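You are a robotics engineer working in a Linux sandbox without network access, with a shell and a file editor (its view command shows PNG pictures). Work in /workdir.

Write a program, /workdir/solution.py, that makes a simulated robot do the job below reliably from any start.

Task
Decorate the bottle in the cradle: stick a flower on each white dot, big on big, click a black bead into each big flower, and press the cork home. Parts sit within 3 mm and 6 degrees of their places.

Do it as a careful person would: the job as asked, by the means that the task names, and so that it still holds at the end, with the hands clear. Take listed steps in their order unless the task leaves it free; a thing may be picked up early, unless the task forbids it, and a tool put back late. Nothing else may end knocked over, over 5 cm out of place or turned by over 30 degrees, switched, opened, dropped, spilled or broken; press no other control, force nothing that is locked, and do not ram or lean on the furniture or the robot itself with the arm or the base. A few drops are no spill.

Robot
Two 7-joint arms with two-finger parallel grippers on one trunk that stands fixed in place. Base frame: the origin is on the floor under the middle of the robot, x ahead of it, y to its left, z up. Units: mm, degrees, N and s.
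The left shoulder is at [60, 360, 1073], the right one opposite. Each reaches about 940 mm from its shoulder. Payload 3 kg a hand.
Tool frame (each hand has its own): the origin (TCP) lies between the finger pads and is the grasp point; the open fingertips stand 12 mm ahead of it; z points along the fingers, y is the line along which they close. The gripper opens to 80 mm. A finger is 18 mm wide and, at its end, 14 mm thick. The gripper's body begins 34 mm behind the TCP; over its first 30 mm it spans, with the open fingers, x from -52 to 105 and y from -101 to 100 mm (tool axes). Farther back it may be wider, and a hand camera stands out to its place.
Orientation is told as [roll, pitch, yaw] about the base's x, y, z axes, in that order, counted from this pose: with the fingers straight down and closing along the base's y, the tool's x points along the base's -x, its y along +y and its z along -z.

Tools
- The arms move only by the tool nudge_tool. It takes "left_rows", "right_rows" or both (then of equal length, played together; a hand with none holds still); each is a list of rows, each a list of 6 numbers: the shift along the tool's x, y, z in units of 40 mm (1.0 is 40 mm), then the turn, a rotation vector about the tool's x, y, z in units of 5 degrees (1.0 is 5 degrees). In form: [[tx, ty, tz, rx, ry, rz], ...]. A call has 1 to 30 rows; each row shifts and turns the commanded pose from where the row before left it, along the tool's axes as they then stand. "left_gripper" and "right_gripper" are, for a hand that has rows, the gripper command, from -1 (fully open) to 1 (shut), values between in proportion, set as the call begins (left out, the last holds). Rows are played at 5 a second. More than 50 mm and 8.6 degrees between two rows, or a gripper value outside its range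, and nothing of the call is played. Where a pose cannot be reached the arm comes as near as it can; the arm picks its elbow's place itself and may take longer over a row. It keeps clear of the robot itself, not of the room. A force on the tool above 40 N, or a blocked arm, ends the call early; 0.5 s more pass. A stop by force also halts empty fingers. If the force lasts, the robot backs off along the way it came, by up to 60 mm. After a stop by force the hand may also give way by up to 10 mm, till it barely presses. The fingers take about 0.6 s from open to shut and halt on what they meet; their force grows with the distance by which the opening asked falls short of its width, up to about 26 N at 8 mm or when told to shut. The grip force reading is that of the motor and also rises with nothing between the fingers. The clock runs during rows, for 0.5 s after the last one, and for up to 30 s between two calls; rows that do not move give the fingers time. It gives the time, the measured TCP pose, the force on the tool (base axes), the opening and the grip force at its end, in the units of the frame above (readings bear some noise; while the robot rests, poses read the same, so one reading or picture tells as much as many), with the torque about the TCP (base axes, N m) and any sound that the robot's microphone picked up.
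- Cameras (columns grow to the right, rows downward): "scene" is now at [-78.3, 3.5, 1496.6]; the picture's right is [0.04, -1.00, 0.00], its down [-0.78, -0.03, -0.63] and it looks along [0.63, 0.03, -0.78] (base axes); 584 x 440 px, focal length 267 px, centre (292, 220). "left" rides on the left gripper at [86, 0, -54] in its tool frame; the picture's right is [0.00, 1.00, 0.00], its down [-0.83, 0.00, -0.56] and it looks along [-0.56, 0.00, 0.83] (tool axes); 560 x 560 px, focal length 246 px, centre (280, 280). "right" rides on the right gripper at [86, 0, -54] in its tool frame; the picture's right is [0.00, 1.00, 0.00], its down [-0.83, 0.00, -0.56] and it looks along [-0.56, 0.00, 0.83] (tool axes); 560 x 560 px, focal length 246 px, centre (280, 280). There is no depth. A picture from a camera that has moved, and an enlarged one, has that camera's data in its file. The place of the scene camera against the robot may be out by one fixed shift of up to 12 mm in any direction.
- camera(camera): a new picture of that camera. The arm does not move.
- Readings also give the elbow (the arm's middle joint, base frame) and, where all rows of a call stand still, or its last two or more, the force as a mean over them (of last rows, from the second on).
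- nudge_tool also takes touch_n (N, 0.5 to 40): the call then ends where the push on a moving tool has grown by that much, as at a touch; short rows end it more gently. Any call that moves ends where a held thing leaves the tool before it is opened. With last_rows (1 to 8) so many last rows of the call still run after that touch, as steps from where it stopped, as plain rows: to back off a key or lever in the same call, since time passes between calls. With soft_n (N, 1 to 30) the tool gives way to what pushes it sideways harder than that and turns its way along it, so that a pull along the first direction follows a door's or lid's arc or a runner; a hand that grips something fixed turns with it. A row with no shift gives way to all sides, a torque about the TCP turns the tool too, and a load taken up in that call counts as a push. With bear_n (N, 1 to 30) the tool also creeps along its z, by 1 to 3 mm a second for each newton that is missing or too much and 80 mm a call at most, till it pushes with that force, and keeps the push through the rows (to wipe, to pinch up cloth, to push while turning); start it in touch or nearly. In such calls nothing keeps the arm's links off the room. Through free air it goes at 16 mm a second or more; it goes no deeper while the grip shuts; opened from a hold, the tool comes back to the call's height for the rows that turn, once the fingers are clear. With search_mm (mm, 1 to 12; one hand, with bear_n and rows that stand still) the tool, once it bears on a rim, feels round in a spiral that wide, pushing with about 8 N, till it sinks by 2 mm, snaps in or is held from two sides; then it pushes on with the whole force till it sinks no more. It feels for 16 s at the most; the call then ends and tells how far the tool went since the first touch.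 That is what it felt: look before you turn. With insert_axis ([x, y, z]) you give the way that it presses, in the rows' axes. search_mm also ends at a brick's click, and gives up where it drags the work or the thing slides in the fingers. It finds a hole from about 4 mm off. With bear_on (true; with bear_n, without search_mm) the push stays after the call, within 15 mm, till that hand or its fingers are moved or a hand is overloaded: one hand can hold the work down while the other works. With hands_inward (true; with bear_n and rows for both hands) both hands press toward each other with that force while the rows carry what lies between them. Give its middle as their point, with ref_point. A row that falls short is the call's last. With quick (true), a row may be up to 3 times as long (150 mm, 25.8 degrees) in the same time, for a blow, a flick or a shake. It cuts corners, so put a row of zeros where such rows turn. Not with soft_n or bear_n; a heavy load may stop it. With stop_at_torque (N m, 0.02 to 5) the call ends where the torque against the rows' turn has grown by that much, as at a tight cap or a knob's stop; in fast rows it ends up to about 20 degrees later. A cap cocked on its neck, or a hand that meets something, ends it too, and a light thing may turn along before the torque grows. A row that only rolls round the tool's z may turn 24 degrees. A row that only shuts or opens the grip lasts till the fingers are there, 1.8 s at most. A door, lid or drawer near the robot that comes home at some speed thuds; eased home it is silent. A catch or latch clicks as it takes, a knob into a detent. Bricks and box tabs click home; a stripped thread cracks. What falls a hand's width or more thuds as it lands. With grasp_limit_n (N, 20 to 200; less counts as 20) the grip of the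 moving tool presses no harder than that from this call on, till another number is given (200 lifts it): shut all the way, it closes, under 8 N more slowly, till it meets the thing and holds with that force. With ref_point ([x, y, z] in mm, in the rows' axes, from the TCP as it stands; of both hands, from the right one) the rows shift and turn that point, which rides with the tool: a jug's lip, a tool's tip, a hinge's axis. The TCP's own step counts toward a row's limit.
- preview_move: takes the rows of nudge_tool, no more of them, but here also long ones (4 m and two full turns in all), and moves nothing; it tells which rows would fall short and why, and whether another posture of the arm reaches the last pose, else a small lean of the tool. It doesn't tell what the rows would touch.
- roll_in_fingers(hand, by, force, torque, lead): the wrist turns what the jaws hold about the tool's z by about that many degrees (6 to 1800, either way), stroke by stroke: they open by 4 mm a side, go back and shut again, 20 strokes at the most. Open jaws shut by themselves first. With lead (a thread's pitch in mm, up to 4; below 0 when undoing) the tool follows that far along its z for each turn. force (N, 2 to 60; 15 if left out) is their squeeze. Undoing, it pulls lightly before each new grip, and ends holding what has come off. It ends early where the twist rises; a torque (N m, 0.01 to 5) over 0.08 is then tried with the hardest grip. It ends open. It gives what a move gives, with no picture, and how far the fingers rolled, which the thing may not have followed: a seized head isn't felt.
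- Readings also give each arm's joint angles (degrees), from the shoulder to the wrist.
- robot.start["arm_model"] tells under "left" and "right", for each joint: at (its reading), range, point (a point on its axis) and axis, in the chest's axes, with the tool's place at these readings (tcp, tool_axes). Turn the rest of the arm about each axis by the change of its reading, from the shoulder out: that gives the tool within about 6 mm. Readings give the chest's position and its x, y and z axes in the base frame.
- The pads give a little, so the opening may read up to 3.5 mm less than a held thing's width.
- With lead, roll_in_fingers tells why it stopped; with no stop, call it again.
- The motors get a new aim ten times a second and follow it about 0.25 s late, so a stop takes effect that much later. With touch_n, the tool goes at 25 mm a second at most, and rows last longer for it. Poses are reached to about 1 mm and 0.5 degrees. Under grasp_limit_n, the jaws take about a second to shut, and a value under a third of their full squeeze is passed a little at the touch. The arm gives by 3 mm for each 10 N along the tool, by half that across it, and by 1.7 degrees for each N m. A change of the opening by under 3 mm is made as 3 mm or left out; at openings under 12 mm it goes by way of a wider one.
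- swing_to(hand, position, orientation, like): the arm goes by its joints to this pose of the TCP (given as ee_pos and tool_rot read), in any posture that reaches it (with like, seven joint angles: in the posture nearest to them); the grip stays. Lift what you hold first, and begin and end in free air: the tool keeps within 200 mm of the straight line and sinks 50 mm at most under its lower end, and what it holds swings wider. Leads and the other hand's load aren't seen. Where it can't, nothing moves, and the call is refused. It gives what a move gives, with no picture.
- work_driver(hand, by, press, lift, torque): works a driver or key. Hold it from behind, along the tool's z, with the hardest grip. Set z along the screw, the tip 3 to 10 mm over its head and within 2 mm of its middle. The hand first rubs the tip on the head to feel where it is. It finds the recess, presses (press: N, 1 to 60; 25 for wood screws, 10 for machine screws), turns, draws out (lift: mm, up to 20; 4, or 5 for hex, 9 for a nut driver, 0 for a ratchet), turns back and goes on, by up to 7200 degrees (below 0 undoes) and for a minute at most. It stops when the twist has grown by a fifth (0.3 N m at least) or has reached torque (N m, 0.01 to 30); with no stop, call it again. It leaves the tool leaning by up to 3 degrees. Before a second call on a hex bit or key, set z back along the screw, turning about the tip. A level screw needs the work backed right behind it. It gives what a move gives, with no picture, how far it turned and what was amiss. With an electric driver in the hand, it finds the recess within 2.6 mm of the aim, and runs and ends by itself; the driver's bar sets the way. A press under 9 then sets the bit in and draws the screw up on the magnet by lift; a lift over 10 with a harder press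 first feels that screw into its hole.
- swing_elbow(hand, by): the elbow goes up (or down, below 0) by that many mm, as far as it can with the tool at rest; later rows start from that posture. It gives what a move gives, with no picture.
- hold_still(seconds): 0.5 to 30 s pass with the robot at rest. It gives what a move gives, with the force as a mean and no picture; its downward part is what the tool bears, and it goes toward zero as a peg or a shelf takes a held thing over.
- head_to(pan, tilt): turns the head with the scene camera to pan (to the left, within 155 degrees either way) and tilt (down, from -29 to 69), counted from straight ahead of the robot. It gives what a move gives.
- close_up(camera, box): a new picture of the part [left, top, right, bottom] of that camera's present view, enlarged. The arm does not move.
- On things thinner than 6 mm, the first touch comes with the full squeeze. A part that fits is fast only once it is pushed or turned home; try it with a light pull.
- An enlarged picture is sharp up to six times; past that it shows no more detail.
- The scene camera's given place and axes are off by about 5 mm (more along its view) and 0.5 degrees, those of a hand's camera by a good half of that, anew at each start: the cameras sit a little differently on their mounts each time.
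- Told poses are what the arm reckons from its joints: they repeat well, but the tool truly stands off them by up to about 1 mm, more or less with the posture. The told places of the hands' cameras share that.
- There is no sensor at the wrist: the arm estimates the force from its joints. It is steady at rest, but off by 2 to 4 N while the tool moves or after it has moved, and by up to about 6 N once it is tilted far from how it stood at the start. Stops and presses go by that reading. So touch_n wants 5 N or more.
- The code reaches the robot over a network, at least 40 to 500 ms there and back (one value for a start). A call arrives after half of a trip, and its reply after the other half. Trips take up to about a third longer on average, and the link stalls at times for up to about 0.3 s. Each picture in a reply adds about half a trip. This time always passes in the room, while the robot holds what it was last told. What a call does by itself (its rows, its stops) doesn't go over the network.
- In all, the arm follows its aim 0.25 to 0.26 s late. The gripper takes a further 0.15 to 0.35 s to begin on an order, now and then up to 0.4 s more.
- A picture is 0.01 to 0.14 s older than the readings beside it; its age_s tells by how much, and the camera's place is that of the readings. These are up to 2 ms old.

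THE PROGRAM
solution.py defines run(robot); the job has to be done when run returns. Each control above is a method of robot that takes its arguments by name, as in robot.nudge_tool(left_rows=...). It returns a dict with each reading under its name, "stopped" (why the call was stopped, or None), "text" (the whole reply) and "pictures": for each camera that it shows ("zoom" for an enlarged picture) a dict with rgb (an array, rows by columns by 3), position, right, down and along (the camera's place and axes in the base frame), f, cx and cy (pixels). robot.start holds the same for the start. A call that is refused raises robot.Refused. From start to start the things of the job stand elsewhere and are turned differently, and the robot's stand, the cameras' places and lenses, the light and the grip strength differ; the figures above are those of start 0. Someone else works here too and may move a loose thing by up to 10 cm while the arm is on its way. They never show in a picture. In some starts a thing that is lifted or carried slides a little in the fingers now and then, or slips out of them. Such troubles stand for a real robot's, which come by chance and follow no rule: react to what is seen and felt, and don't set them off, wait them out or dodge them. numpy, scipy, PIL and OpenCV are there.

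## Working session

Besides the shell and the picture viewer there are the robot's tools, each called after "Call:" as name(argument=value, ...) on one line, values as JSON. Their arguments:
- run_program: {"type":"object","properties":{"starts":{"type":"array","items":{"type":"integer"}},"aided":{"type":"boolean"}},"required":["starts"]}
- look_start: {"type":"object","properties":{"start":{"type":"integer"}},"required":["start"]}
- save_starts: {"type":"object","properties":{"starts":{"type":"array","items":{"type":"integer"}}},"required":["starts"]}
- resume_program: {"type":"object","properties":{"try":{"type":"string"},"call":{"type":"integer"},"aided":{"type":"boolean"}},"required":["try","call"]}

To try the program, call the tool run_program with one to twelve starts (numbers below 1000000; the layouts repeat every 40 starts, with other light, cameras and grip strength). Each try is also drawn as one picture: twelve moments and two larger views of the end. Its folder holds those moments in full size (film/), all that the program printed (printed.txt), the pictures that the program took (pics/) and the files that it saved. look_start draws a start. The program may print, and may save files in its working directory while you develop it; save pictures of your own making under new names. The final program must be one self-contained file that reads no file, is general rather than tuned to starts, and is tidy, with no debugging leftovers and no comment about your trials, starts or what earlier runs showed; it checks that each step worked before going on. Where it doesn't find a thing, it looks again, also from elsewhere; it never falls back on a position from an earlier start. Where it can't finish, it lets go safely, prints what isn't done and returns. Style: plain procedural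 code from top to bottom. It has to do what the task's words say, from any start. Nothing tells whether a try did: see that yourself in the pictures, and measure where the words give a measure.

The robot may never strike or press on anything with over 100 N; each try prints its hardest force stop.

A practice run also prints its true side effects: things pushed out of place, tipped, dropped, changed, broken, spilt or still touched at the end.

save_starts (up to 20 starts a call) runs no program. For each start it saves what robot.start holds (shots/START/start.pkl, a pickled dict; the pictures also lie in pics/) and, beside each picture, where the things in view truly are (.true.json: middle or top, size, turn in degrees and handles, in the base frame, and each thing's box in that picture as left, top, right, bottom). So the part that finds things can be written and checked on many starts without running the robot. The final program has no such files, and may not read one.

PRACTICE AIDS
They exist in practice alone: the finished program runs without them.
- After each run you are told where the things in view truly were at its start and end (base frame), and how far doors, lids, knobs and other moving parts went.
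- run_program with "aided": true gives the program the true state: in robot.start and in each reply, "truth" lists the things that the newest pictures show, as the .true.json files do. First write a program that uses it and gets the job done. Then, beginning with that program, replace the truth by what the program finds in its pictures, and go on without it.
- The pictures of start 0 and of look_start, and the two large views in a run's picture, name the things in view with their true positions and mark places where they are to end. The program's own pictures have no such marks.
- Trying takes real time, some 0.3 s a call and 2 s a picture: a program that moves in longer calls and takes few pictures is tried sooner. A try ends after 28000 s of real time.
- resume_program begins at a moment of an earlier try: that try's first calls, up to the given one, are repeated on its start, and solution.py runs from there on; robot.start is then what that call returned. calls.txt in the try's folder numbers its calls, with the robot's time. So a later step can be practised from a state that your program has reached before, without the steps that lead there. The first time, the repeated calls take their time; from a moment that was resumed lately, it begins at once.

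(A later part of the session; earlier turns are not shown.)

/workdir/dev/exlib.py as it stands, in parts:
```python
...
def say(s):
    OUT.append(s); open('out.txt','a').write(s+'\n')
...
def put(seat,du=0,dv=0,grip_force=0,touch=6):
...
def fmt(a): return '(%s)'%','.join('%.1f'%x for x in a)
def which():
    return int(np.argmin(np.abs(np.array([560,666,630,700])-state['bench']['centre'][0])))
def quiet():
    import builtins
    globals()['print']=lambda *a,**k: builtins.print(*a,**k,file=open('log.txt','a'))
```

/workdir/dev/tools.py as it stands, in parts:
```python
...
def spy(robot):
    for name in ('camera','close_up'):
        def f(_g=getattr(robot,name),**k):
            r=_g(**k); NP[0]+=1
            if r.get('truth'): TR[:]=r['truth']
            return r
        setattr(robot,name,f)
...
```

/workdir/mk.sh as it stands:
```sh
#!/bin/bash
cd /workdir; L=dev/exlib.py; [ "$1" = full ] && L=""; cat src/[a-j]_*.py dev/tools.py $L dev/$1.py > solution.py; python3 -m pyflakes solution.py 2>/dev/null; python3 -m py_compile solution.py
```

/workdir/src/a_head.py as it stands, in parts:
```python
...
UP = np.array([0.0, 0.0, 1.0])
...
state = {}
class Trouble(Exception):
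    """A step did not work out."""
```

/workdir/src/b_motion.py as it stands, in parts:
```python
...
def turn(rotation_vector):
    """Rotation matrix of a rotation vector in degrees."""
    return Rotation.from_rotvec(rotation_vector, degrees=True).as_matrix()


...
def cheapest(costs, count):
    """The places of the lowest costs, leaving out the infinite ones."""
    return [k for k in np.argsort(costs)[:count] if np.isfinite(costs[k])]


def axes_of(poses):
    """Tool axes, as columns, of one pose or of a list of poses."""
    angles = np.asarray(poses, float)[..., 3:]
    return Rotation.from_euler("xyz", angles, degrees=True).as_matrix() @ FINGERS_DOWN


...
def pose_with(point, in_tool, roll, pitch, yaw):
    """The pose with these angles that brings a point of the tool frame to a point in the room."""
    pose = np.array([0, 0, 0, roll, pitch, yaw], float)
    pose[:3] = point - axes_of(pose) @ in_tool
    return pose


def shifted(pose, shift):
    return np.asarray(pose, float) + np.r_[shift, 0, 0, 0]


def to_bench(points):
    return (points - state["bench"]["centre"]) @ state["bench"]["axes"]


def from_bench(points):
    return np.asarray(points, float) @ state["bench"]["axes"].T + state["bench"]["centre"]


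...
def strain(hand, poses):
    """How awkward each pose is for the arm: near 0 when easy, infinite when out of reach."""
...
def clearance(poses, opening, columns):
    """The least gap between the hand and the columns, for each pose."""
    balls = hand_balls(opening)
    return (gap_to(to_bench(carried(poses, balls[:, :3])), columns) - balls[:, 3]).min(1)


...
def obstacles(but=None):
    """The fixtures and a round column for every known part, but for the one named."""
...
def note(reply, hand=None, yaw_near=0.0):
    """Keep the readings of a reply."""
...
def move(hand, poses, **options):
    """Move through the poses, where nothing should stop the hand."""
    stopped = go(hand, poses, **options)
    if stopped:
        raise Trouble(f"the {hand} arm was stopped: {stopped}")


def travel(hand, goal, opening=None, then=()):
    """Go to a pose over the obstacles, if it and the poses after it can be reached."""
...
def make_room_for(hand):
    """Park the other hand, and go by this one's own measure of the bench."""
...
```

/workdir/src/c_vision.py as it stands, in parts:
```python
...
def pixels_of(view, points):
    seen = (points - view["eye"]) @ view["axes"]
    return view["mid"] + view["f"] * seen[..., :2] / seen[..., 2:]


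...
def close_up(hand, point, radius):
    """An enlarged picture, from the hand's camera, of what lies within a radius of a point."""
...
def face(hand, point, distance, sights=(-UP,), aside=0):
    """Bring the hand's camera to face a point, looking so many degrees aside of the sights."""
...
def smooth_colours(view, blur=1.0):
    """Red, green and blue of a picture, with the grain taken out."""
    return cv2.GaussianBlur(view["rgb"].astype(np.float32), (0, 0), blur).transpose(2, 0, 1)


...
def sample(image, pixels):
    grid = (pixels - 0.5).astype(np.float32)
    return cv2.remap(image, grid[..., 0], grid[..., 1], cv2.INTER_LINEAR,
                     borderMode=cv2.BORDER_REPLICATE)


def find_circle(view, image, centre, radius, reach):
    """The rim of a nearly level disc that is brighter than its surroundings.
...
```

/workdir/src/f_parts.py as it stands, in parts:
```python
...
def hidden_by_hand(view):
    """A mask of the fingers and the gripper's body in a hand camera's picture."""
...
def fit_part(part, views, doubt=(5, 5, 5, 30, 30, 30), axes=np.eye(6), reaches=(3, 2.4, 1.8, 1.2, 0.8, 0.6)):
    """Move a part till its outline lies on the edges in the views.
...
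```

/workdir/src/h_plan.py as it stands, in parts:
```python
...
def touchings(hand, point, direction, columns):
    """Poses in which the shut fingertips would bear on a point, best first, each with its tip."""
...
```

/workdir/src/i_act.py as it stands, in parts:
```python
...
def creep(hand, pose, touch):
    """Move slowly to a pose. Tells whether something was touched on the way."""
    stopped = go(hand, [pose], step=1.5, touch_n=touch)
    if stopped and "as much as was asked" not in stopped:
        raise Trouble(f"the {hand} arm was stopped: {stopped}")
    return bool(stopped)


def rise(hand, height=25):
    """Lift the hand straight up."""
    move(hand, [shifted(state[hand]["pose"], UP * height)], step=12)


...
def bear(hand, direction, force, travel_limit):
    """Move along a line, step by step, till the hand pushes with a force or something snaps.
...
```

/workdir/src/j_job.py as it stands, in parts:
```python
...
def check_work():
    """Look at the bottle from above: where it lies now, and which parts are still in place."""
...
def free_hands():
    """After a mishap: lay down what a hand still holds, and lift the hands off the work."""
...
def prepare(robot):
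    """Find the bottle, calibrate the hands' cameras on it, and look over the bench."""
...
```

View /tmp/m.png

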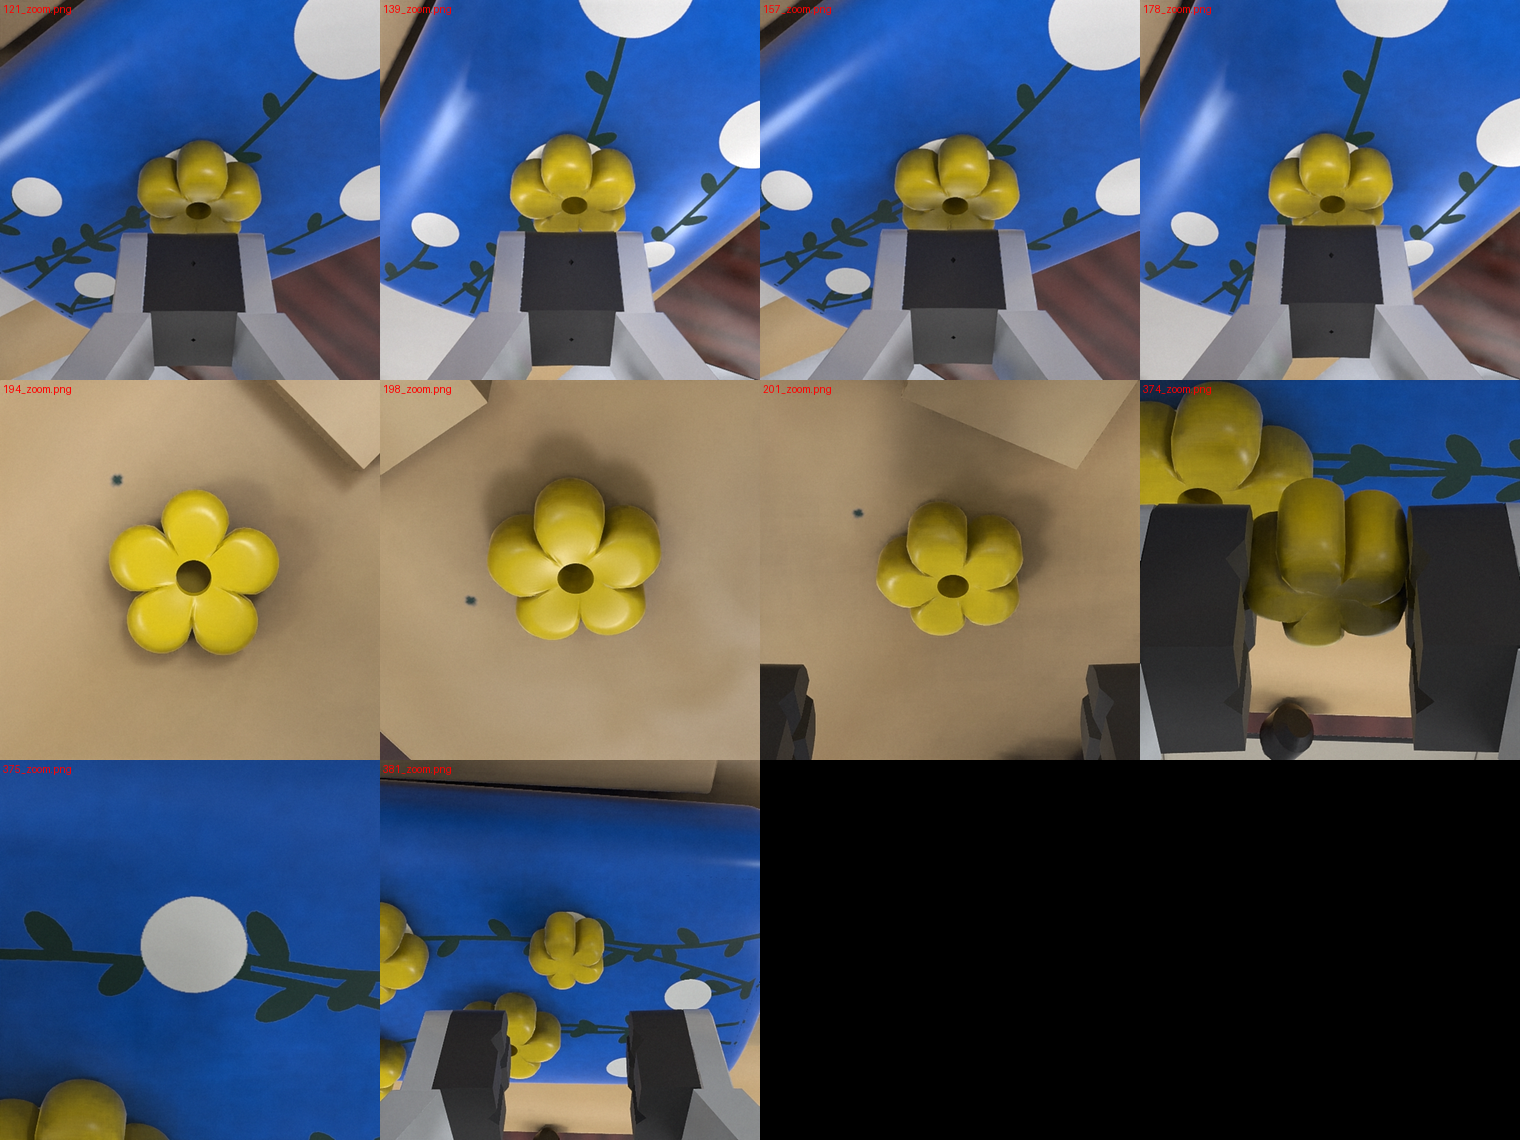

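```bash
cd /workdir; cat >> dev/exlib.py <<'EOF'
S_=5
def surf(v): return 22*(1-np.abs(np.clip(v,-45,45)/50)**3.5)**(1/3.5)+0.2
def paint_plan(view,b,u0,u1,v0,v1):
    U,V=np.meshgrid(np.arange(u0,u1,1/S_),np.arange(v0,v1,1/S_))
    P=np.dstack([U,V,surf(V)])@b['axes'].T+b['centre']
    px=pixels_of(view,P)
    r,g,bl=[sample(c,px) for c in smooth_colours(view)]
    paint=cv2.GaussianBlur(np.clip((g+3)/(bl+3),0.3,1.1).astype(np.float32),(0,0),1.5)
    bad=((r>1.5*bl+10)&(r>30))|(px.min(2)<1)|(px.max(2)>len(view['rgb'])-2)|(sample(hidden_by_hand(view).astype(np.float32),px)>0)|(np.abs(V)>38)|(U>96)|(U<-42)
    return paint,cv2.dilate(bad.astype(np.uint8),np.ones((13,13)))==0
REF={}
def reference():
    hand=state['busy']; b=state['bottle']
    face(hand,b['centre']+UP*22+b['axes'][:,0]*30,170)
    view=close_up(hand,b['centre']+UP*22+b['axes'][:,0]*30,80)
    REF['paint']=paint_plan(view,b,-60,130,-70,70)[0]
    for seat in state['seats'][:6]:
        c=seat['centre'].copy(); c[2]=b['centre'][2]+surf(to_bench(c)[1])
        dot=find_circle(view,smooth_colours(view)[0],c,seat['radius'],4)[0]
        seat['uv']=((dot-b['centre'])@b['axes'])[:2]
def where(hand,seat):
    b=state['bottle']; uv=np.round(seat['uv']).astype(int); R=32; M=7
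    view=close_up(hand,seat['part']['centre'],34)
    paint,ok=paint_plan(view,b,uv[0]-R,uv[0]+R,uv[1]-R,uv[1]+R)
    i,j=(uv-R-M-[-60,-70])*S_
    ref=REF['paint'][j:j+2*(R+M)*S_,i:i+2*(R+M)*S_]
    sc=np.nan_to_num(cv2.matchTemplate(ref,paint,cv2.TM_CCOEFF_NORMED,mask=ok.astype(np.float32)),nan=-1,posinf=-1)
    sc=cv2.resize(sc,None,fx=5,fy=5,interpolation=cv2.INTER_CUBIC)
    y,x=np.unravel_index(sc.argmax(),sc.shape)
    moved=-((np.array([x,y])-2)/5/S_-M)
    p=fit_part(seat['part'],[view],(3,3,0.1,1,1,20))
    if p['match']>0.3: seat['part']=p
    at=((p['centre']-b['centre'])@b['axes'])[:2]
    spin=np.degrees(np.arctan2(*(b['axes'].T@p['axes'])[1::-1,0]))
    return dict(off=at-moved-seat['uv'],at=at,moved=moved,q=sc.max(),m=p['match'],spin=spin)
def nudge_test(hand,seat,prefer):
    arm=state[hand]; c=seat['part']['centre'].copy(); c[2]=seat['centre'][2]
    R=9+(14 if seat['kind']=='big' else 9)+1.5
    u,v=state['bench']['axes'].T[:2]
    cands=[]
    for a in range(0,360,15):
        d=turn(UP*a)@prefer; yaw=np.degrees(np.arctan2(d[1],d[0]))+180
        for y in (yaw-720,yaw-360,yaw):
            if abs(y)<260: cands.append((pose_with(c-d*R+UP*2.5,np.array([0,0,12.]),0,0,y),d,min(a,360-a)/20))
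    poses=np.array([k[0] for k in cands])
    cost=np.array([k[2] for k in cands])+np.where(clearance(poses,0,obstacles(seat['part']))>1.5,0,np.inf)+strain(hand,poses)
    for k in cheapest(cost,10):
        pose,d,_=cands[k]
        if travel(hand,shifted(pose,UP*18),0,[pose]): break
    else: return None,'no nudge pose'
    move(hand,[pose],step=5); f0=arm['force']; a=where(hand,seat); d2=(d@state['bottle']['axes'])[:2]
    for n in range(1,10):
        move(hand,[shifted(pose,d*(0.8+0.7*n))],step=1)
        z=where(hand,seat)
        if (z['at']-a['at'])@d2>0.8: break
    f=-(arm['force']-f0)@d
    move(hand,[shifted(arm['pose'],-2*d)],step=2); rise(hand,18)
    fl,sl=(z['at']-a['at'])@d2,(z['off']-a['off'])@d2
    stuck=sl<0.4*fl
    return stuck,'%s dir%s n%d moved %.1f slid %.1f f%.0f from%s q%.2f'%('STUCK' if stuck else 'loose',fmt(d2),n,fl,sl,f,fmt(a['off']),min(a['q'],z['q']))
def gentle(hand,seat,F,s,look=True):
    arm=state[hand]; top=seat['part']['centre']+UP*4.5
    for pose,tip in touchings(hand,top,-UP,obstacles(seat['part'])):
        if travel(hand,shifted(pose,12*UP),0,[pose]): break
    else: raise Trouble('no press pose')
    move(hand,[shifted(pose,4*UP)],step=3); arm['idle force']=arm['force']
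    creep(hand,shifted(pose,-6*UP),5)
    bear(hand,-UP,F,25)
    note(state['robot'].hold_still(seconds=s)); felt=arm['force']-arm['idle force']
    z=where(hand,seat)
    move(hand,[shifted(arm['pose'],12*UP)],step=2)
    return 'F%d s%d felt%s under%s'%(F,s,fmt(felt),fmt(z['off']))
EOF
cat > dev/ex16.py <<'EOF'
def run(robot):
    quiet(); spy(robot); prepare(robot); w=which(); reference()
    seats=sorted(state['seats'][:6],key=lambda s:s['uv'][0])
    u=state['bench']['axes'][:,0]
    STEPS=[[(0,0),(9,2),(15,2),(25,2),(12,20)],[(9,2),(15,2),(25,2),(12,20)],[(9,2),(9,2),(15,2),(25,2)],[(22,2),(9,2),(15,2),(12,20)]][w]
    for seat in seats:
        for attempt in range(3):
            try:
                hand=put(seat,0.7,-0.3,touch=[6,0,6,0][w]); break
            except Trouble as e:
                say('put failed %s'%e); seat['part']=None; free_hands(); check_work()
        else: continue
        try:
            z=where(hand,seat)
            say('%s %s %s off%s spin %d'%(seat['kind'],fmt(seat['uv']),hand,fmt(z['off']),z['spin']%72))
            for F,s in STEPS:
                line=gentle(hand,seat,F,s) if F else 'none'
                z=where(hand,seat)
                stuck,txt=nudge_test(hand,seat,-u if z['off'][0]>-0.4 else u)
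                say('  %s %s'%(line,txt))
                if stuck: break
        except Trouble as e:
            say('trouble %s'%e)
        free_hands(); check_work()
EOF
./mk.sh ex16
```

```text
(no output)
```

Call:
run_program(starts=[0,3,4,24], aided=true)

```text
start 0: the program ran to its end; ended at 1085 s after 714 calls; force stops 0; side effects: none; picture: runs/028_start0/film.png
truly, at the start (base frame, mm): big resin flower middle [434.0, 65.0, 773.0], turned -110.0 degrees; big resin flower middle [834.0, -210.0, 764.0], turned -100.0 degrees; big resin flower middle [586.0, -82.0, 773.0], turned 13.0 degrees; small resin flower middle [520.0, 219.0, 773.0], turned -60.0 degrees; small resin flower middle [628.0, -184.0, 773.0], turned 162.0 degrees; small resin flower middle [747.0, -103.0, 775.0], turned 62.0 degrees; centre bead middle [475.0, 232.0, 775.0], turned -119.0 degrees; centre bead middle [486.0, -60.0, 775.0], turned 107.0 degrees; bottle cork middle [408.0, 234.0, 785.0], turned -134.0 degrees; fan vanes middle [715.0, 474.0, 959.0], turned to 0.0 degrees (shut 0.0, open 180.0); stem-painted bottle middle [560.0, 76.0, 791.0], turned 45.0 degrees; test card middle [537.0, 340.0, 760.0], turned -40.0 degrees; flower project board middle [559.0, 36.0, 776.0], turned -45.0 degrees; banding wheel plate middle [785.0, 304.0, 809.0], turned to -0.0 degrees (shut 0.0, open 180.0); money plant middle [860.0, 74.0, 842.0], turned -45.0 degrees; banding wheel middle [785.0, 304.0, 777.0], turned -45.0 degrees
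truly, at the end (base frame, mm): big resin flower middle [533.0, 77.0, 817.0], turned -93.0 degrees; big resin flower middle [574.0, 94.0, 817.0], turned -126.0 degrees; big resin flower middle [576.0, 51.0, 818.0], turned 6.0 degrees; small resin flower middle [611.0, 63.0, 817.0], turned -70.0 degrees; small resin flower middle [619.0, 27.0, 817.0], turned 162.0 degrees; small resin flower middle [506.0, -13.0, 777.0], turned 170.0 degrees; centre bead middle [322.0, 73.0, 766.0], turned 138.0 degrees; centre bead middle [475.0, 233.0, 775.0], turned -119.0 degrees; centre bead middle [486.0, -60.0, 775.0], turned 107.0 degrees; bottle cork middle [409.0, 234.0, 785.0], turned -134.0 degrees; stem-painted bottle middle [560.0, 79.0, 791.0], turned 44.0 degrees; flower project board middle [559.0, 36.0, 776.0], turned -45.0 degrees; money plant middle [860.0, 74.0, 842.0], turned -45.0 degrees; plant jar middle [841.0, 74.0, 804.0], turned -45.0 degrees; test card middle [537.0, 340.0, 760.0], turned -40.0 degrees; banding wheel plate middle [785.0, 304.0, 809.0], turned to -0.0 degrees (shut 0.0, open 180.0)
truly, parts that move: fan vanes turns from 0 (shut) to 180 (open) degrees: 0 at the start, 0 to 0 on the way, 0 at the end; banding wheel plate turns from 0 (shut) to 180 (open) degrees: -0 at the start, -0 to -0 on the way, -0 at the end; ink pad lid turns from 0 (shut) to 150 (open) degrees: -0 at the start, -0 to -0 on the way, -0 at the end; fan speed dial turns from 0 (shut) to 120 (open) degrees: 0 at the start, 0 to 0 on the way, 0 at the end

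start 3: the program ran to its end; ended at 662 s after 518 calls; force stops 0; side effects: none; picture: runs/028_start3/film.png
truly, at the start (base frame, mm): big resin flower middle [627.0, -200.0, 773.0], turned 169.0 degrees; big resin flower middle [763.0, -122.0, 773.0], turned 127.0 degrees; big resin flower middle [800.0, -155.0, 775.0], turned -22.0 degrees; small resin flower middle [590.0, -178.0, 764.0], turned 106.0 degrees; small resin flower middle [604.0, -138.0, 773.0], turned -61.0 degrees; small resin flower middle [718.0, -252.0, 773.0], turned 176.0 degrees; centre bead middle [600.0, 116.0, 775.0], turned -83.0 degrees; centre bead middle [472.0, 85.0, 775.0], turned -130.0 degrees; centre bead middle [460.0, 141.0, 775.0], turned 122.0 degrees; bottle cork middle [515.0, 128.0, 785.0], turned -134.0 degrees; flower project board middle [665.0, -70.0, 776.0], turned -45.0 degrees; test card middle [643.0, 234.0, 760.0], turned -40.0 degrees; stem-painted bottle middle [666.0, -30.0, 791.0], turned 45.0 degrees; fan vanes middle [821.0, 368.0, 959.0], turned to 0.0 degrees (shut 0.0, open 180.0)
truly, at the end (base frame, mm): big resin flower middle [682.0, -52.0, 817.0], turned -102.0 degrees; big resin flower middle [639.0, -31.0, 817.0], turned 147.0 degrees; big resin flower middle [680.0, -10.0, 817.0], turned -22.0 degrees; small resin flower middle [695.0, -90.0, 817.0], turned 109.0 degrees; small resin flower middle [713.0, -40.0, 817.0], turned -61.0 degrees; small resin flower middle [727.0, -77.0, 817.0], turned -174.0 degrees; centre bead middle [604.0, 114.0, 775.0], turned -28.0 degrees; centre bead middle [472.0, 82.0, 775.0], turned -101.0 degrees; centre bead middle [457.0, 141.0, 775.0], turned -172.0 degrees;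 bottle cork middle [515.0, 128.0, 785.0], turned -135.0 degrees; stem-painted bottle middle [665.0, -26.0, 791.0], turned 45.0 degrees; flower project board middle [665.0, -70.0, 776.0], turned -45.0 degrees; money plant middle [967.0, -32.0, 842.0], turned -45.0 degrees; plant jar middle [947.0, -32.0, 804.0], turned -45.0 degrees; test card middle [643.0, 234.0, 760.0], turned -40.0 degrees; rubber stamp middle [502.0, 573.0, 856.0], turned -35.0 degrees
truly, parts that move: fan vanes turns from 0 (shut) to 180 (open) degrees: 0 at the start, 0 to 0 on the way, 0 at the end; ink pad lid turns from 0 (shut) to 150 (open) degrees: -0 at the start, -0 to -0 on the way, -0 at the end; banding wheel plate turns from 0 (shut) to 180 (open) degrees: -0 at the start, -0 to -0 on the way, -0 at the end

start 4: the program ran to its end; ended at 794 s after 568 calls; force stops 0; side effects: none; picture: runs/028_start4/film.png
truly, at the start (base frame, mm): big resin flower middle [718.0, -107.0, 774.0], turned -85.0 degrees; big resin flower middle [900.0, -261.0, 764.0], turned -56.0 degrees; big resin flower middle [702.0, -224.0, 774.0], turned 49.0 degrees; small resin flower middle [583.0, -81.0, 773.0], turned -54.0 degrees; small resin flower middle [805.0, -63.0, 773.0], turned -108.0 degrees; small resin flower middle [617.0, -225.0, 764.0], turned 79.0 degrees; centre bead middle [509.0, 214.0, 775.0], turned 24.0 degrees; centre bead middle [652.0, -256.0, 766.0], turned 79.0 degrees; bottle cork middle [479.0, 163.0, 785.0], turned -135.0 degrees; stem-painted bottle middle [631.0, 5.0, 791.0], turned 45.0 degrees; test card middle [608.0, 269.0, 760.0], turned -40.0 degrees; flower project board middle [629.0, -35.0, 776.0], turned -45.0 degrees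; fan vanes middle [786.0, 403.0, 959.0], turned to 0.0 degrees (shut 0.0, open 180.0); banding wheel plate middle [856.0, 233.0, 809.0], turned to -0.0 degrees (shut 0.0, open 180.0); money plant middle [931.0, 3.0, 842.0], turned -45.0 degrees; banding wheel middle [856.0, 233.0, 777.0], turned -45.0 degrees
truly, at the end (base frame, mm): big resin flower middle [602.0, 5.0, 817.0], turned -67.0 degrees; big resin flower middle [646.0, -19.0, 817.0], turned 28.0 degrees; big resin flower middle [645.0, 25.0, 817.0], turned 49.0 degrees; small resin flower middle [676.0, -6.0, 817.0], turned -78.0 degrees; small resin flower middle [658.0, -56.0, 817.0], turned -53.0 degrees; small resin flower middle [689.0, -42.0, 817.0], turned 68.0 degrees; centre bead middle [345.0, 94.0, 775.0], turned -100.0 degrees; centre bead middle [513.0, 213.0, 775.0], turned -12.0 degrees; centre bead middle [652.0, -256.0, 766.0], turned 79.0 degrees; bottle cork middle [480.0, 163.0, 785.0], turned -135.0 degrees; stem-painted bottle middle [628.0, 9.0, 791.0], turned 44.0 degrees; flower project board middle [630.0, -35.0, 776.0], turned -45.0 degrees; money plant middle [931.0, 3.0, 842.0], turned -45.0 degrees; plant jar middle [911.0, 3.0, 804.0], turned -45.0 degrees; rubber stamp middle [467.0, 608.0, 856.0], turned -35.0 degrees; test card middle [608.0, 269.0, 760.0], turned -40.0 degrees
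truly, parts that move: fan vanes turns from 0 (shut) to 180 (open) degrees: 0 at the start, 0 to 0 on the way, 0 at the end; banding wheel plate turns from 0 (shut) to 180 (open) degrees: -0 at the start, -0 to -0 on the way, -0 at the end; ink pad lid turns from 0 (shut) to 150 (open) degrees: -0 at the start, -0 to -0 on the way, -0 at the end; fan speed dial turns from 0 (shut) to 120 (open) degrees: 0 at the start, 0 to 0 on the way, 0 at the end

start 24: the program ran to its end; ended at 769 s after 666 calls; force stops 0; side effects: none; picture: runs/028_start24/film.png
truly, at the start (base frame, mm): big resin flower middle [633.0, -155.0, 764.0], turned -21.0 degrees; big resin flower middle [583.0, 41.0, 774.0], turned -173.0 degrees; big resin flower middle [759.0, -91.0, 773.0], turned 60.0 degrees; small resin flower middle [587.0, 136.0, 773.0], turned -96.0 degrees; small resin flower middle [695.0, 75.0, 773.0], turned -150.0 degrees; small resin flower middle [712.0, -203.0, 764.0], turned 95.0 degrees; centre bead middle [562.0, 222.0, 775.0], turned -149.0 degrees; centre bead middle [710.0, 387.0, 775.0], turned -125.0 degrees; centre bead middle [543.0, 230.0, 768.0], turned 129.0 degrees; bottle cork middle [704.0, 426.0, 785.0], turned -180.0 degrees; stem-painted bottle middle [700.0, 207.0, 791.0], turned 0.0 degrees; flower project board middle [670.0, 180.0, 776.0], turned -90.0 degrees; test card middle [870.0, 410.0, 760.0], turned -85.0 degrees
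truly, at the end (base frame, mm): big resin flower middle [693.0, 179.0, 817.0], turned -109.0 degrees; big resin flower middle [680.0, 223.0, 817.0], turned -177.0 degrees; big resin flower middle [724.0, 211.0, 817.0], turned 60.0 degrees; small resin flower middle [677.0, 145.0, 817.0], turned -75.0 degrees; small resin flower middle [725.0, 166.0, 817.0], turned -115.0 degrees; small resin flower middle [711.0, 133.0, 817.0], turned 121.0 degrees; centre bead middle [562.0, 219.0, 775.0], turned -99.0 degrees; centre bead middle [712.0, 384.0, 775.0], turned -74.0 degrees; centre bead middle [543.0, 230.0, 768.0], turned 129.0 degrees; bottle cork middle [705.0, 426.0, 785.0], turned -180.0 degrees; stem-painted bottle middle [702.0, 212.0, 791.0], turned -1.0 degrees; flower project board middle [671.0, 180.0, 776.0], turned -90.0 degrees; money plant middle [911.0, -6.0, 842.0], turned -90.0 degrees; plant jar middle [897.0, 7.0, 804.0], turned -90.0 degrees; test card middle [870.0, 410.0, 760.0], turned -85.0 degrees; banding wheel plate middle [1020.0, 210.0, 809.0], turned to -0.0 degrees (shut 0.0, open 180.0)
truly, parts that move: banding wheel plate turns from 0 (shut) to 180 (open) degrees: -0 at the start, -0 to -0 on the way, -0 at the end; fan vanes turns from 0 (shut) to 180 (open) degrees: 0 at the start, 0 to 0 on the way, 0 at the end
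```

```bash
cd /workdir; for s in 0 3 4 24; do echo == $s; cat runs/028_start$s/out.txt | sed 's/^ *//'; done
```

```text
== 0
big (-14.1,-21.7) left off(7.8,5.6) spin 26
none loose dir(-1.0,0.0) n6 moved 2.3 slid 3.1 f1 from(6.9,-2.0) q0.23
F9 s2 felt(-4.0,0.3,9.1) under(5.6,6.7) loose dir(-1.0,0.0) n6 moved 1.8 slid 1.8 f2 from(5.5,-1.7) q0.20
F15 s2 felt(-2.0,1.2,14.7) under(3.8,6.8) STUCK dir(-1.0,0.0) n5 moved 0.9 slid -12.4 f2 from(-9.9,8.0) q0.25
put failed the big flower is no longer where it was
big (-0.1,23.4) right off(0.3,-1.6) spin 64
none loose dir(-1.0,-0.0) n2 moved 1.0 slid 0.9 f-0 from(1.1,-1.3) q0.73
F9 s2 felt(-0.9,-0.9,7.4) under(-0.3,-1.4) loose dir(-1.0,-0.0) n6 moved 1.8 slid 0.8 f3 from(0.5,-1.5) q0.75
F15 s2 felt(-2.0,-2.5,14.8) under(-0.8,-1.9) STUCK dir(1.0,0.0) n2 moved 0.9 slid 0.2 f2 from(-0.6,-2.3) q0.95
big (32.2,-7.7) left off(0.2,0.5) spin 52
none STUCK dir(-1.0,-0.0) n6 moved 1.3 slid -0.0 f3 from(0.3,0.6) q0.81
small (47.3,27.7) left off(0.0,-0.1) spin 47
none loose dir(-1.0,-0.0) n3 moved 1.8 slid 1.7 f-0 from(0.2,0.3) q0.75
F9 s2 felt(-0.2,-0.8,8.2) under(-1.0,0.1) loose dir(1.0,0.0) n2 moved 1.7 slid 1.9 f0 from(-3.0,-0.3) q0.92
F15 s2 felt(-1.1,0.9,14.7) under(0.6,-0.3) loose dir(1.0,0.0) n4 moved 2.0 slid 1.8 f-0 from(-1.6,-0.4) q0.92
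F25 s2 felt(-1.5,1.5,24.6) under(1.4,0.6) loose dir(1.0,0.0) n4 moved 1.6 slid 1.4 f1 from(-0.6,0.1) q0.91
F12 s20 felt(0.1,0.5,13.1) under(2.3,0.4) loose dir(-1.0,-0.0) n2 moved 1.0 slid 1.0 f-0 from(1.4,1.0) q0.74
small (67.5,-25.7) right off(1.0,-0.5) spin 11
none loose dir(-1.0,-0.0) n2 moved 1.4 slid 1.2 f-0 from(1.3,-1.2) q0.95
F9 s2 felt(1.3,0.6,8.9) under(0.3,-0.4) loose dir(-1.0,-0.0) n5 moved 1.3 slid 1.7 f1 from(0.6,-1.4) q0.95
F15 s2 felt(-2.9,-1.4,13.3) under(-0.6,-1.3) loose dir(0.8,0.5) n2 moved 0.9 slid 1.0 f-0 from(-1.7,-2.6) q0.93
F25 s2 felt(-3.5,-2.3,23.6) under(-0.9,-1.6) loose dir(0.8,0.5) n9 moved 0.1 slid 0.3 f1 from(-0.6,-3.9) q0.94
F12 s20 felt(0.3,-2.6,10.7) under(-0.3,-3.7) loose dir(0.8,0.5) n9 moved 0.0 slid 0.1 f-0 from(-0.4,-4.3) q0.94
small (79.7,8.6) right off(1.3,-0.3) spin 64
none loose dir(-1.0,-0.0) n2 moved 0.9 slid 1.0 f-0 from(1.9,-0.6) q0.91
F9 s2 felt(-2.7,-1.8,8.3) under(0.9,-0.5) STUCK dir(-1.0,-0.0) n6 moved 1.1 slid 0.0 f2 from(0.8,-0.6) q0.90
== 3
big (-13.9,-22.6) right off(1.0,-0.0) spin 48
F9 s2 felt(0.3,0.0,6.9) under(3.3,8.1) loose dir(-1.0,-0.0) n6 moved 2.1 slid 1.9 f0 from(7.6,-1.3) q0.36
F15 s2 felt(-3.1,-0.9,13.2) under(3.3,8.4) STUCK dir(-1.0,-0.0) n6 moved 1.2 slid -10.8 f3 from(-8.0,7.8) q0.37
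big (0.2,22.3) right off(0.5,-0.6) spin 23
F9 s2 felt(-3.5,-0.2,8.5) under(0.6,-0.5) STUCK dir(-1.0,-0.0) n6 moved 1.9 slid 0.7 f1 from(1.5,-0.8) q0.75
big (32.2,-8.7) right off(-0.6,1.8) spin 15
F9 s2 felt(-1.1,-1.5,7.6) under(-0.7,1.9) STUCK dir(0.5,0.9) n4 moved 1.3 slid -0.1 f1 from(-0.5,1.2) q0.92
small (47.3,26.3) left off(0.4,-0.4) spin 57
F9 s2 felt(0.2,0.3,8.1) under(0.9,-0.9) loose dir(-1.0,-0.0) n4 moved 1.1 slid 0.9 f0 from(0.4,-1.5) q0.86
F15 s2 felt(-2.7,2.2,14.3) under(-0.0,-0.9) loose dir(1.0,0.0) n2 moved 1.1 slid 1.0 f1 from(-3.3,-1.5) q0.96
F25 s2 felt(-3.4,3.3,24.3) under(-1.0,-1.9) loose dir(0.7,-0.7) n2 moved 1.2 slid 1.2 f1 from(-4.0,-1.5) q0.95
F12 s20 felt(-1.9,0.8,9.6) under(-2.4,-2.0) loose dir(1.0,0.0) n3 moved 1.3 slid 1.1 f0 from(-4.5,-2.7) q0.96
small (67.2,-26.8) left off(1.5,1.7) spin 9
F9 s2 felt(-1.0,1.1,7.6) under(2.3,1.9) loose dir(-0.9,0.5) n3 moved 1.3 slid 1.5 f3 from(2.0,1.1) q0.95
F15 s2 felt(-2.5,1.7,13.1) under(0.7,2.0) STUCK dir(-0.9,0.5) n5 moved 1.4 slid -0.1 f-2 from(0.8,2.0) q0.96
small (79.4,7.2) right off(1.5,0.7) spin 15
F9 s2 felt(-2.6,-2.6,8.6) under(1.5,0.8) STUCK dir(-1.0,-0.0) n4 moved 1.1 slid -0.0 f1 from(2.1,0.4) q0.89
== 4
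big (-13.7,-22.2) right off(-1.0,0.4) spin 50
F9 s2 felt(0.2,0.4,8.0) under(3.1,-0.9) STUCK dir(-1.0,0.0) n5 moved 1.2 slid -0.7 f2 from(2.7,5.1) q0.44
big (0.3,22.7) right off(1.2,0.0) spin 22
F9 s2 felt(-1.2,1.2,7.0) under(1.3,0.3) STUCK dir(-1.0,-0.0) n5 moved 2.4 slid 0.7 f-2 from(1.8,-0.2) q0.80
big (32.4,-8.3) right off(0.3,0.9) spin 1
F9 s2 felt(-1.2,-2.0,8.0) under(0.4,0.8) STUCK dir(-1.0,0.0) n2 moved 1.0 slid -0.1 f2 from(1.4,0.6) q0.81
small (47.5,26.9) left off(1.0,-0.9) spin 38
F9 s2 felt(-0.1,1.1,8.3) under(2.0,0.2) loose dir(-1.0,0.0) n4 moved 1.8 slid 1.8 f-0 from(1.3,-0.4) q0.80
F9 s2 felt(0.7,-0.3,8.1) under(-0.5,-0.5) loose dir(0.7,-0.7) n3 moved 1.3 slid 1.0 f-2 from(-1.9,0.4) q0.95
F15 s2 felt(-1.8,0.7,13.6) under(0.1,-0.4) loose dir(0.7,-0.7) n5 moved 1.2 slid 1.6 f1 from(-2.5,-0.8) q0.94
F25 s2 felt(-4.0,2.1,22.9) under(-0.5,-1.7) STUCK dir(1.0,-0.0) n3 moved 1.0 slid 0.1 f2 from(-2.8,-3.4) q0.95
small (67.5,-26.2) right off(1.0,0.8) spin 65
F9 s2 felt(0.5,-1.1,9.1) under(0.9,1.4) STUCK dir(-1.0,0.0) n3 moved 1.2 slid 0.2 f2 from(1.6,1.3) q0.93
small (79.6,7.9) right off(-0.4,-0.0) spin 41
F9 s2 felt(-2.6,-0.1,7.0) under(0.7,0.3) STUCK dir(-1.0,-0.0) n4 moved 1.0 slid -0.0 f3 from(0.9,0.0) q0.91
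== 24
big (-13.5,-22.0) left off(0.7,0.1) spin 59
F22 s2 felt(-4.7,0.7,20.2) under(-3.1,-1.4) loose dir(1.0,0.0) n5 moved 3.5 slid 3.1 f2 from(0.4,-0.2) q0.95
F9 s2 felt(-0.8,-0.2,7.3) under(3.5,0.0) STUCK dir(-1.0,-0.0) n4 moved 1.5 slid -0.3 f2 from(4.8,0.3) q0.49
big (0.8,23.1) left off(0.8,-0.2) spin 6
F22 s2 felt(-4.6,1.4,21.3) under(1.1,-0.2) STUCK dir(-1.0,-0.0) n5 moved 1.1 slid 0.2 f2 from(1.4,-1.0) q0.81
put failed the right hand cannot bring the big flower to its place
big (32.9,-8.1) left off(1.6,-0.6) spin 54
F22 s2 felt(-3.6,2.1,21.2) under(2.0,-0.4) STUCK dir(-1.0,-0.0) n7 moved 2.1 slid -0.0 f2 from(1.8,-0.5) q0.81
small (48.3,27.0) left off(0.5,-0.1) spin 46
F22 s2 felt(-1.2,0.9,20.3) under(0.5,0.8) loose dir(-1.0,-0.0) n4 moved 0.8 slid 0.7 f1 from(0.6,-1.1) q0.83
F9 s2 felt(0.7,0.6,8.8) under(0.4,-0.4) loose dir(-1.0,-0.0) n6 moved 1.3 slid 1.5 f-1 from(0.5,-0.9) q0.85
F15 s2 felt(-2.2,0.0,14.5) under(-0.8,0.1) loose dir(1.0,0.0) n2 moved 1.4 slid 1.6 f0 from(-1.7,-1.6) q0.94
F12 s20 felt(-1.8,0.6,11.4) under(0.5,-0.6) loose dir(-1.0,-0.0) n2 moved 1.6 slid 1.4 f0 from(0.3,-2.5) q0.85
small (68.2,-26.4) right off(1.6,0.2) spin 14
F22 s2 felt(-3.2,-2.2,20.4) under(0.3,1.6) STUCK dir(-1.0,-0.3) n3 moved 2.1 slid 0.5 f0 from(0.7,1.6) q0.95
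small (80.5,7.8) right off(0.4,2.3) spin 68
F22 s2 felt(-4.7,-1.8,20.2) under(0.2,2.6) STUCK dir(-0.7,0.7) n2 moved 1.0 slid 0.1 f1 from(0.9,1.8) q0.91
```

```bash
cd /workdir; cat > dev/ex17.py <<'EOF'
def scan(hand,u0,vs):
    arm=state[hand]; make_room_for(hand)
    U,V=state['bench']['axes'].T[:2]
    best=None
    for yaw in range(-180,181,15):
        A=axes_of([0,0,0,0,30,yaw])
        if abs(A[:,1]@U)>0.99:
            for pitch in (35,-25):
                p=pose_with(from_bench([u0,0,22]),np.array([9*np.sign(pitch),0,12.]),0,pitch,yaw)
                c=strain(hand,p[None])[0]
                if best is None or c<best[0]: best=(c,p)
    p=best[1]; row=[]
    tip=np.array([9*np.sign(p[4]),0,12.])
    travel(hand,shifted(p,V*vs[0]+UP*15),0)
    for v in vs:
        q=shifted(p,V*v)
        move(hand,[shifted(q,UP*3)],step=6); arm['idle force']=arm['force']
        creep(hand,shifted(q,-UP*9),5); bear(hand,-UP,5,5)
        t=to_bench(arm['pose'][:3]+axes_of(arm['pose'])@tip)
        row.append('%.1f:%.2f'%(t[1],t[2]))
        move(hand,[shifted(arm['pose'],UP*4)],step=4)
    rise(hand)
    say('scan u%d %s lean toward v %.1f: %s'%(u0,hand,-axes_of(p)[:,2]@V,' '.join(row)))
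def trial(seat,kind,du,dv,steps,prefer):
    s=dict(seat,kind=kind,part=None); state['seats'].append(s)
    for attempt in range(3):
        try:
            hand=put(s,du,dv); break
        except Trouble as e:
            say('put failed %s'%e); s['part']=None; free_hands(); check_work()
    else: return
    try:
        z=where(hand,s)
        say('%s on %s %s %s off%s'%(kind,seat['kind'],fmt(seat['uv']),hand,fmt(z['off'])))
        for F,t in steps:
            line=gentle(hand,s,F,t); where(hand,s)
            stuck,txt=nudge_test(hand,s,prefer)
            say('  %s %s'%(line.split(' under')[0],txt))
            if stuck: break
    except Trouble as e:
        say('trouble %s'%e)
    free_hands(); check_work()
def run(robot):
    quiet(); spy(robot); prepare(robot); w=which(); reference()
    S=sorted(state['seats'][:6],key=lambda s:s['uv'][0])
    u,v=state['bench']['axes'].T[:2]
    if w==1:
        vs=[-36,-33,-31,-29,-27,-25,-23,-21,-18,-12,0,12,18,21,23,25,27,29,31,33,36]
        scan('right',47,vs); scan('left',47,vs[::-1]); scan('right',0,vs)
        check_work()
        trial(S[3],'big',0,0,[(15,2),(30,2)],-u)
    else:
        trial(S[2],'small',-19,-8,[(15,2),(30,2)],-u)
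        trial(S[2],'small',3,0,[(15,2),(30,2)],-u)
        trial(S[5],'small',8,0,[(12,2)]*6,-u)
EOF
./mk.sh ex17
```

```text
(no output)
```

Call:
run_program(starts=[3,4], aided=true)

```text
start 3: the program crashed; ended at 167 s after 129 calls; force stops 1, the hardest at 44 N; side effects: fb bottle is still touched; picture: runs/029_start3/film.png
truly, at the start (base frame, mm): big resin flower middle [627.0, -200.0, 773.0], turned 169.0 degrees; big resin flower middle [763.0, -122.0, 773.0], turned 127.0 degrees; big resin flower middle [800.0, -155.0, 775.0], turned -22.0 degrees; small resin flower middle [590.0, -178.0, 764.0], turned 106.0 degrees; small resin flower middle [604.0, -138.0, 773.0], turned -61.0 degrees; small resin flower middle [718.0, -252.0, 773.0], turned 176.0 degrees; centre bead middle [600.0, 116.0, 775.0], turned -83.0 degrees; centre bead middle [472.0, 85.0, 775.0], turned -130.0 degrees; centre bead middle [460.0, 141.0, 775.0], turned 122.0 degrees; bottle cork middle [515.0, 128.0, 785.0], turned -134.0 degrees; flower project board middle [665.0, -70.0, 776.0], turned -45.0 degrees; test card middle [643.0, 234.0, 760.0], turned -40.0 degrees; stem-painted bottle middle [666.0, -30.0, 791.0], turned 45.0 degrees; fan vanes middle [821.0, 368.0, 959.0], turned to 0.0 degrees (shut 0.0, open 180.0)
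truly, at the end (base frame, mm): big resin flower middle [653.0, -182.0, 773.0], turned 170.0 degrees; big resin flower middle [787.0, -101.0, 773.0], turned 128.0 degrees; big resin flower middle [825.0, -132.0, 775.0], turned -20.0 degrees; small resin flower middle [590.0, -178.0, 764.0], turned 106.0 degrees; small resin flower middle [628.0, -121.0, 773.0], turned -60.0 degrees; small resin flower middle [744.0, -232.0, 773.0], turned 177.0 degrees; centre bead middle [620.0, 132.0, 775.0], turned -26.0 degrees; centre bead middle [489.0, 91.0, 775.0], turned -100.0 degrees; centre bead middle [470.0, 153.0, 775.0], turned -170.0 degrees; bottle cork middle [534.0, 144.0, 785.0], turned 46.0 degrees; stem-painted bottle middle [689.0, -9.0, 791.0], turned 48.0 degrees; flower project board middle [687.0, -51.0, 776.0], turned -44.0 degrees; money plant middle [967.0, -32.0, 842.0], turned -45.0 degrees; plant jar middle [947.0, -32.0, 804.0], turned -45.0 degrees; test card middle [643.0, 234.0, 760.0], turned -40.0 degrees; banding wheel plate middle [891.0, 198.0, 809.0], turned to -0.0 degrees (shut 0.0, open 180.0)
truly, parts that move: fan vanes turns from 0 (shut) to 180 (open) degrees: 0 at the start, 0 to 0 on the way, 0 at the end; ink pad lid turns from 0 (shut) to 150 (open) degrees: -0 at the start, -0 to -0 on the way, -0 at the end; banding wheel plate turns from 0 (shut) to 180 (open) degrees: -0 at the start, -0 to -0 on the way, -0 at the end
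Traceback (most recent call last):
  File "solution.py", line 1944, in run
    scan('right',47,vs); scan('left',47,vs[::-1]); scan('right',0,vs)
    ~~~~^^^^^^^^^^^^^^^
  File "solution.py", line 1912, in scan
    move(hand,[shifted(q,UP*3)],step=6); arm['idle force']=arm['force']
    ~~~~^^^^^^^^^^^^^^^^^^^^^^^^^^^^^^^
  File "solution.py", line 347, in move
    raise Trouble(f"the {hand} arm was stopped: {stopped}")
<run_path>.Trouble: the right arm was stopped: stopped in row 3 (right hand): the force on the tool passed its limit at 44 N (the readings are from after the stop); the commanded pose is now the measured one

start 4: the program ran to its end; ended at 493 s after 360 calls; force stops 0; side effects: none; picture: runs/029_start4/film.png
truly, at the start (base frame, mm): big resin flower middle [718.0, -107.0, 774.0], turned -85.0 degrees; big resin flower middle [900.0, -261.0, 764.0], turned -56.0 degrees; big resin flower middle [702.0, -224.0, 774.0], turned 49.0 degrees; small resin flower middle [583.0, -81.0, 773.0], turned -54.0 degrees; small resin flower middle [805.0, -63.0, 773.0], turned -108.0 degrees; small resin flower middle [617.0, -225.0, 764.0], turned 79.0 degrees; centre bead middle [509.0, 214.0, 775.0], turned 24.0 degrees; centre bead middle [652.0, -256.0, 766.0], turned 79.0 degrees; bottle cork middle [479.0, 163.0, 785.0], turned -135.0 degrees; stem-painted bottle middle [631.0, 5.0, 791.0], turned 45.0 degrees; test card middle [608.0, 269.0, 760.0], turned -40.0 degrees; flower project board middle [629.0, -35.0, 776.0], turned -45.0 degrees; fan vanes middle [786.0, 403.0, 959.0], turned to 0.0 degrees (shut 0.0, open 180.0); banding wheel plate middle [856.0, 233.0, 809.0], turned to -0.0 degrees (shut 0.0, open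 180.0); money plant middle [931.0, 3.0, 842.0], turned -45.0 degrees; banding wheel middle [856.0, 233.0, 777.0], turned -45.0 degrees
truly, at the end (base frame, mm): big resin flower middle [718.0, -106.0, 774.0], turned -85.0 degrees; big resin flower middle [900.0, -261.0, 764.0], turned -56.0 degrees; big resin flower middle [702.0, -224.0, 774.0], turned 49.0 degrees; small resin flower middle [636.0, 3.0, 817.0], turned -54.0 degrees; small resin flower middle [648.0, -21.0, 817.0], turned -171.0 degrees; small resin flower middle [695.0, -44.0, 818.0], turned 60.0 degrees; centre bead middle [345.0, 94.0, 775.0], turned -100.0 degrees; centre bead middle [513.0, 214.0, 775.0], turned -12.0 degrees; centre bead middle [652.0, -256.0, 766.0], turned 79.0 degrees; bottle cork middle [480.0, 163.0, 785.0], turned -135.0 degrees; stem-painted bottle middle [629.0, 10.0, 791.0], turned 45.0 degrees; flower project board middle [630.0, -35.0, 776.0], turned -45.0 degrees; money plant middle [931.0, 3.0, 842.0], turned -45.0 degrees; plant jar middle [911.0, 3.0, 804.0], turned -45.0 degrees; rubber stamp middle [467.0, 608.0, 856.0], turned -35.0 degrees; test card middle [608.0, 269.0, 760.0], turned -40.0 degrees
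truly, parts that move: fan vanes turns from 0 (shut) to 180 (open) degrees: 0 at the start, 0 to 0 on the way, 0 at the end; banding wheel plate turns from 0 (shut) to 180 (open) degrees: -0 at the start, -0 to -0 on the way, -0 at the end; ink pad lid turns from 0 (shut) to 150 (open) degrees: -0 at the start, -0 to -0 on the way, -0 at the end; fan speed dial turns from 0 (shut) to 120 (open) degrees: 0 at the start, 0 to 0 on the way, 0 at the end
```

```bash
cd /workdir; for s in 3 4; do echo == $s; cat runs/029_start$s/out.txt | sed 's/^ *//'; done
```

```text
== 3
== 4
small on big (32.5,-8.5) right off(-19.6,8.6)
F15 s2 felt(-2.5,-0.6,13.0) loose dir(-1.0,-0.0) n3 moved 1.1 slid 1.1 f1 from(-19.1,8.4) q0.82
F30 s2 felt(-3.6,-1.2,28.4) loose dir(-1.0,-0.0) n5 moved 1.6 slid 1.2 f0 from(-20.2,8.5) q0.82
small on big (32.5,-8.5) right off(4.0,-0.3)
F15 s2 felt(-0.9,-2.3,13.7) STUCK dir(-1.0,-0.0) n6 moved 2.7 slid -0.1 f1 from(4.1,-0.4) q0.89
small on small (79.8,7.6) right off(7.8,0.2)
F12 s2 felt(-1.0,-2.4,10.0) loose dir(-1.0,-0.0) n4 moved 1.6 slid 1.5 f1 from(8.4,0.2) q0.91
F12 s2 felt(-2.0,1.2,10.9) STUCK dir(-1.0,-0.0) n4 moved 1.5 slid -0.1 f0 from(6.8,0.5) q0.89cat: runs/029_start3/out.txt: No such file or directory
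```

```bash
cd /workdir; tail -5 runs/029_start3/log.txt | cut -c1-300; tail -4 runs/029_start3/calls.txt | cut -c1-200
python3 - <<'EOF'
s=open('dev/ex17.py').read()
s=s.replace("""    best=None
""","""    C=[]
""").replace("""                c=strain(hand,p[None])[0]
                if best is None or c<best[0]: best=(c,p)
    p=best[1]; row=[]
    tip=np.array([9*np.sign(p[4]),0,12.])
    travel(hand,shifted(p,V*vs[0]+UP*15),0)
""","""                C.append((strain(hand,p[None])[0]+10*(clearance(np.array([shifted(p,V*v+UP*6) for v in vs]),0,obstacles()).min()<1),p))
    for c,p in sorted(C,key=lambda k:k[0]):
        if c<10 and travel(hand,shifted(p,V*vs[0]+UP*15),0,[shifted(p,V*vs[-1])]): break
    else: say('no scan pose'); return
    row=[]
    tip=np.array([9*np.sign(p[4]),0,12.])
""").replace("move(hand,[shifted(arm['pose'],UP*4)],step=4)","move(hand,[shifted(q,UP*3)],step=4)").replace("for pitch in (35,-25)","for pitch in (30,20,-20,-30)")
open('dev/ex17.py','w').write(s)
EOF
./mk.sh ex17
```

```text
     push 0.1 [702.1 -62.7 827.5] [ 2.   9.1 -9.1] False
     push 0.2 [702.3 -62.3 827.4] [ 0.5  8.  -3.5] False
     push 0.3 [702.4 -62.3 827.3] [-2.2  4.8  2.2] False
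     push 0.3 [702.4 -62.2 827.3] [-2.6  4.7  4.3] False
   STOP stopped in row 3 (right hand): the force on the tool passed its limit at 44 N (the readings are from after the stop); the commanded pose is now the measured one
126 163.9 s nudge_tool
127 165.2 s nudge_tool
128 166.4 s nudge_tool
129 167.4 s nudge_tool
```

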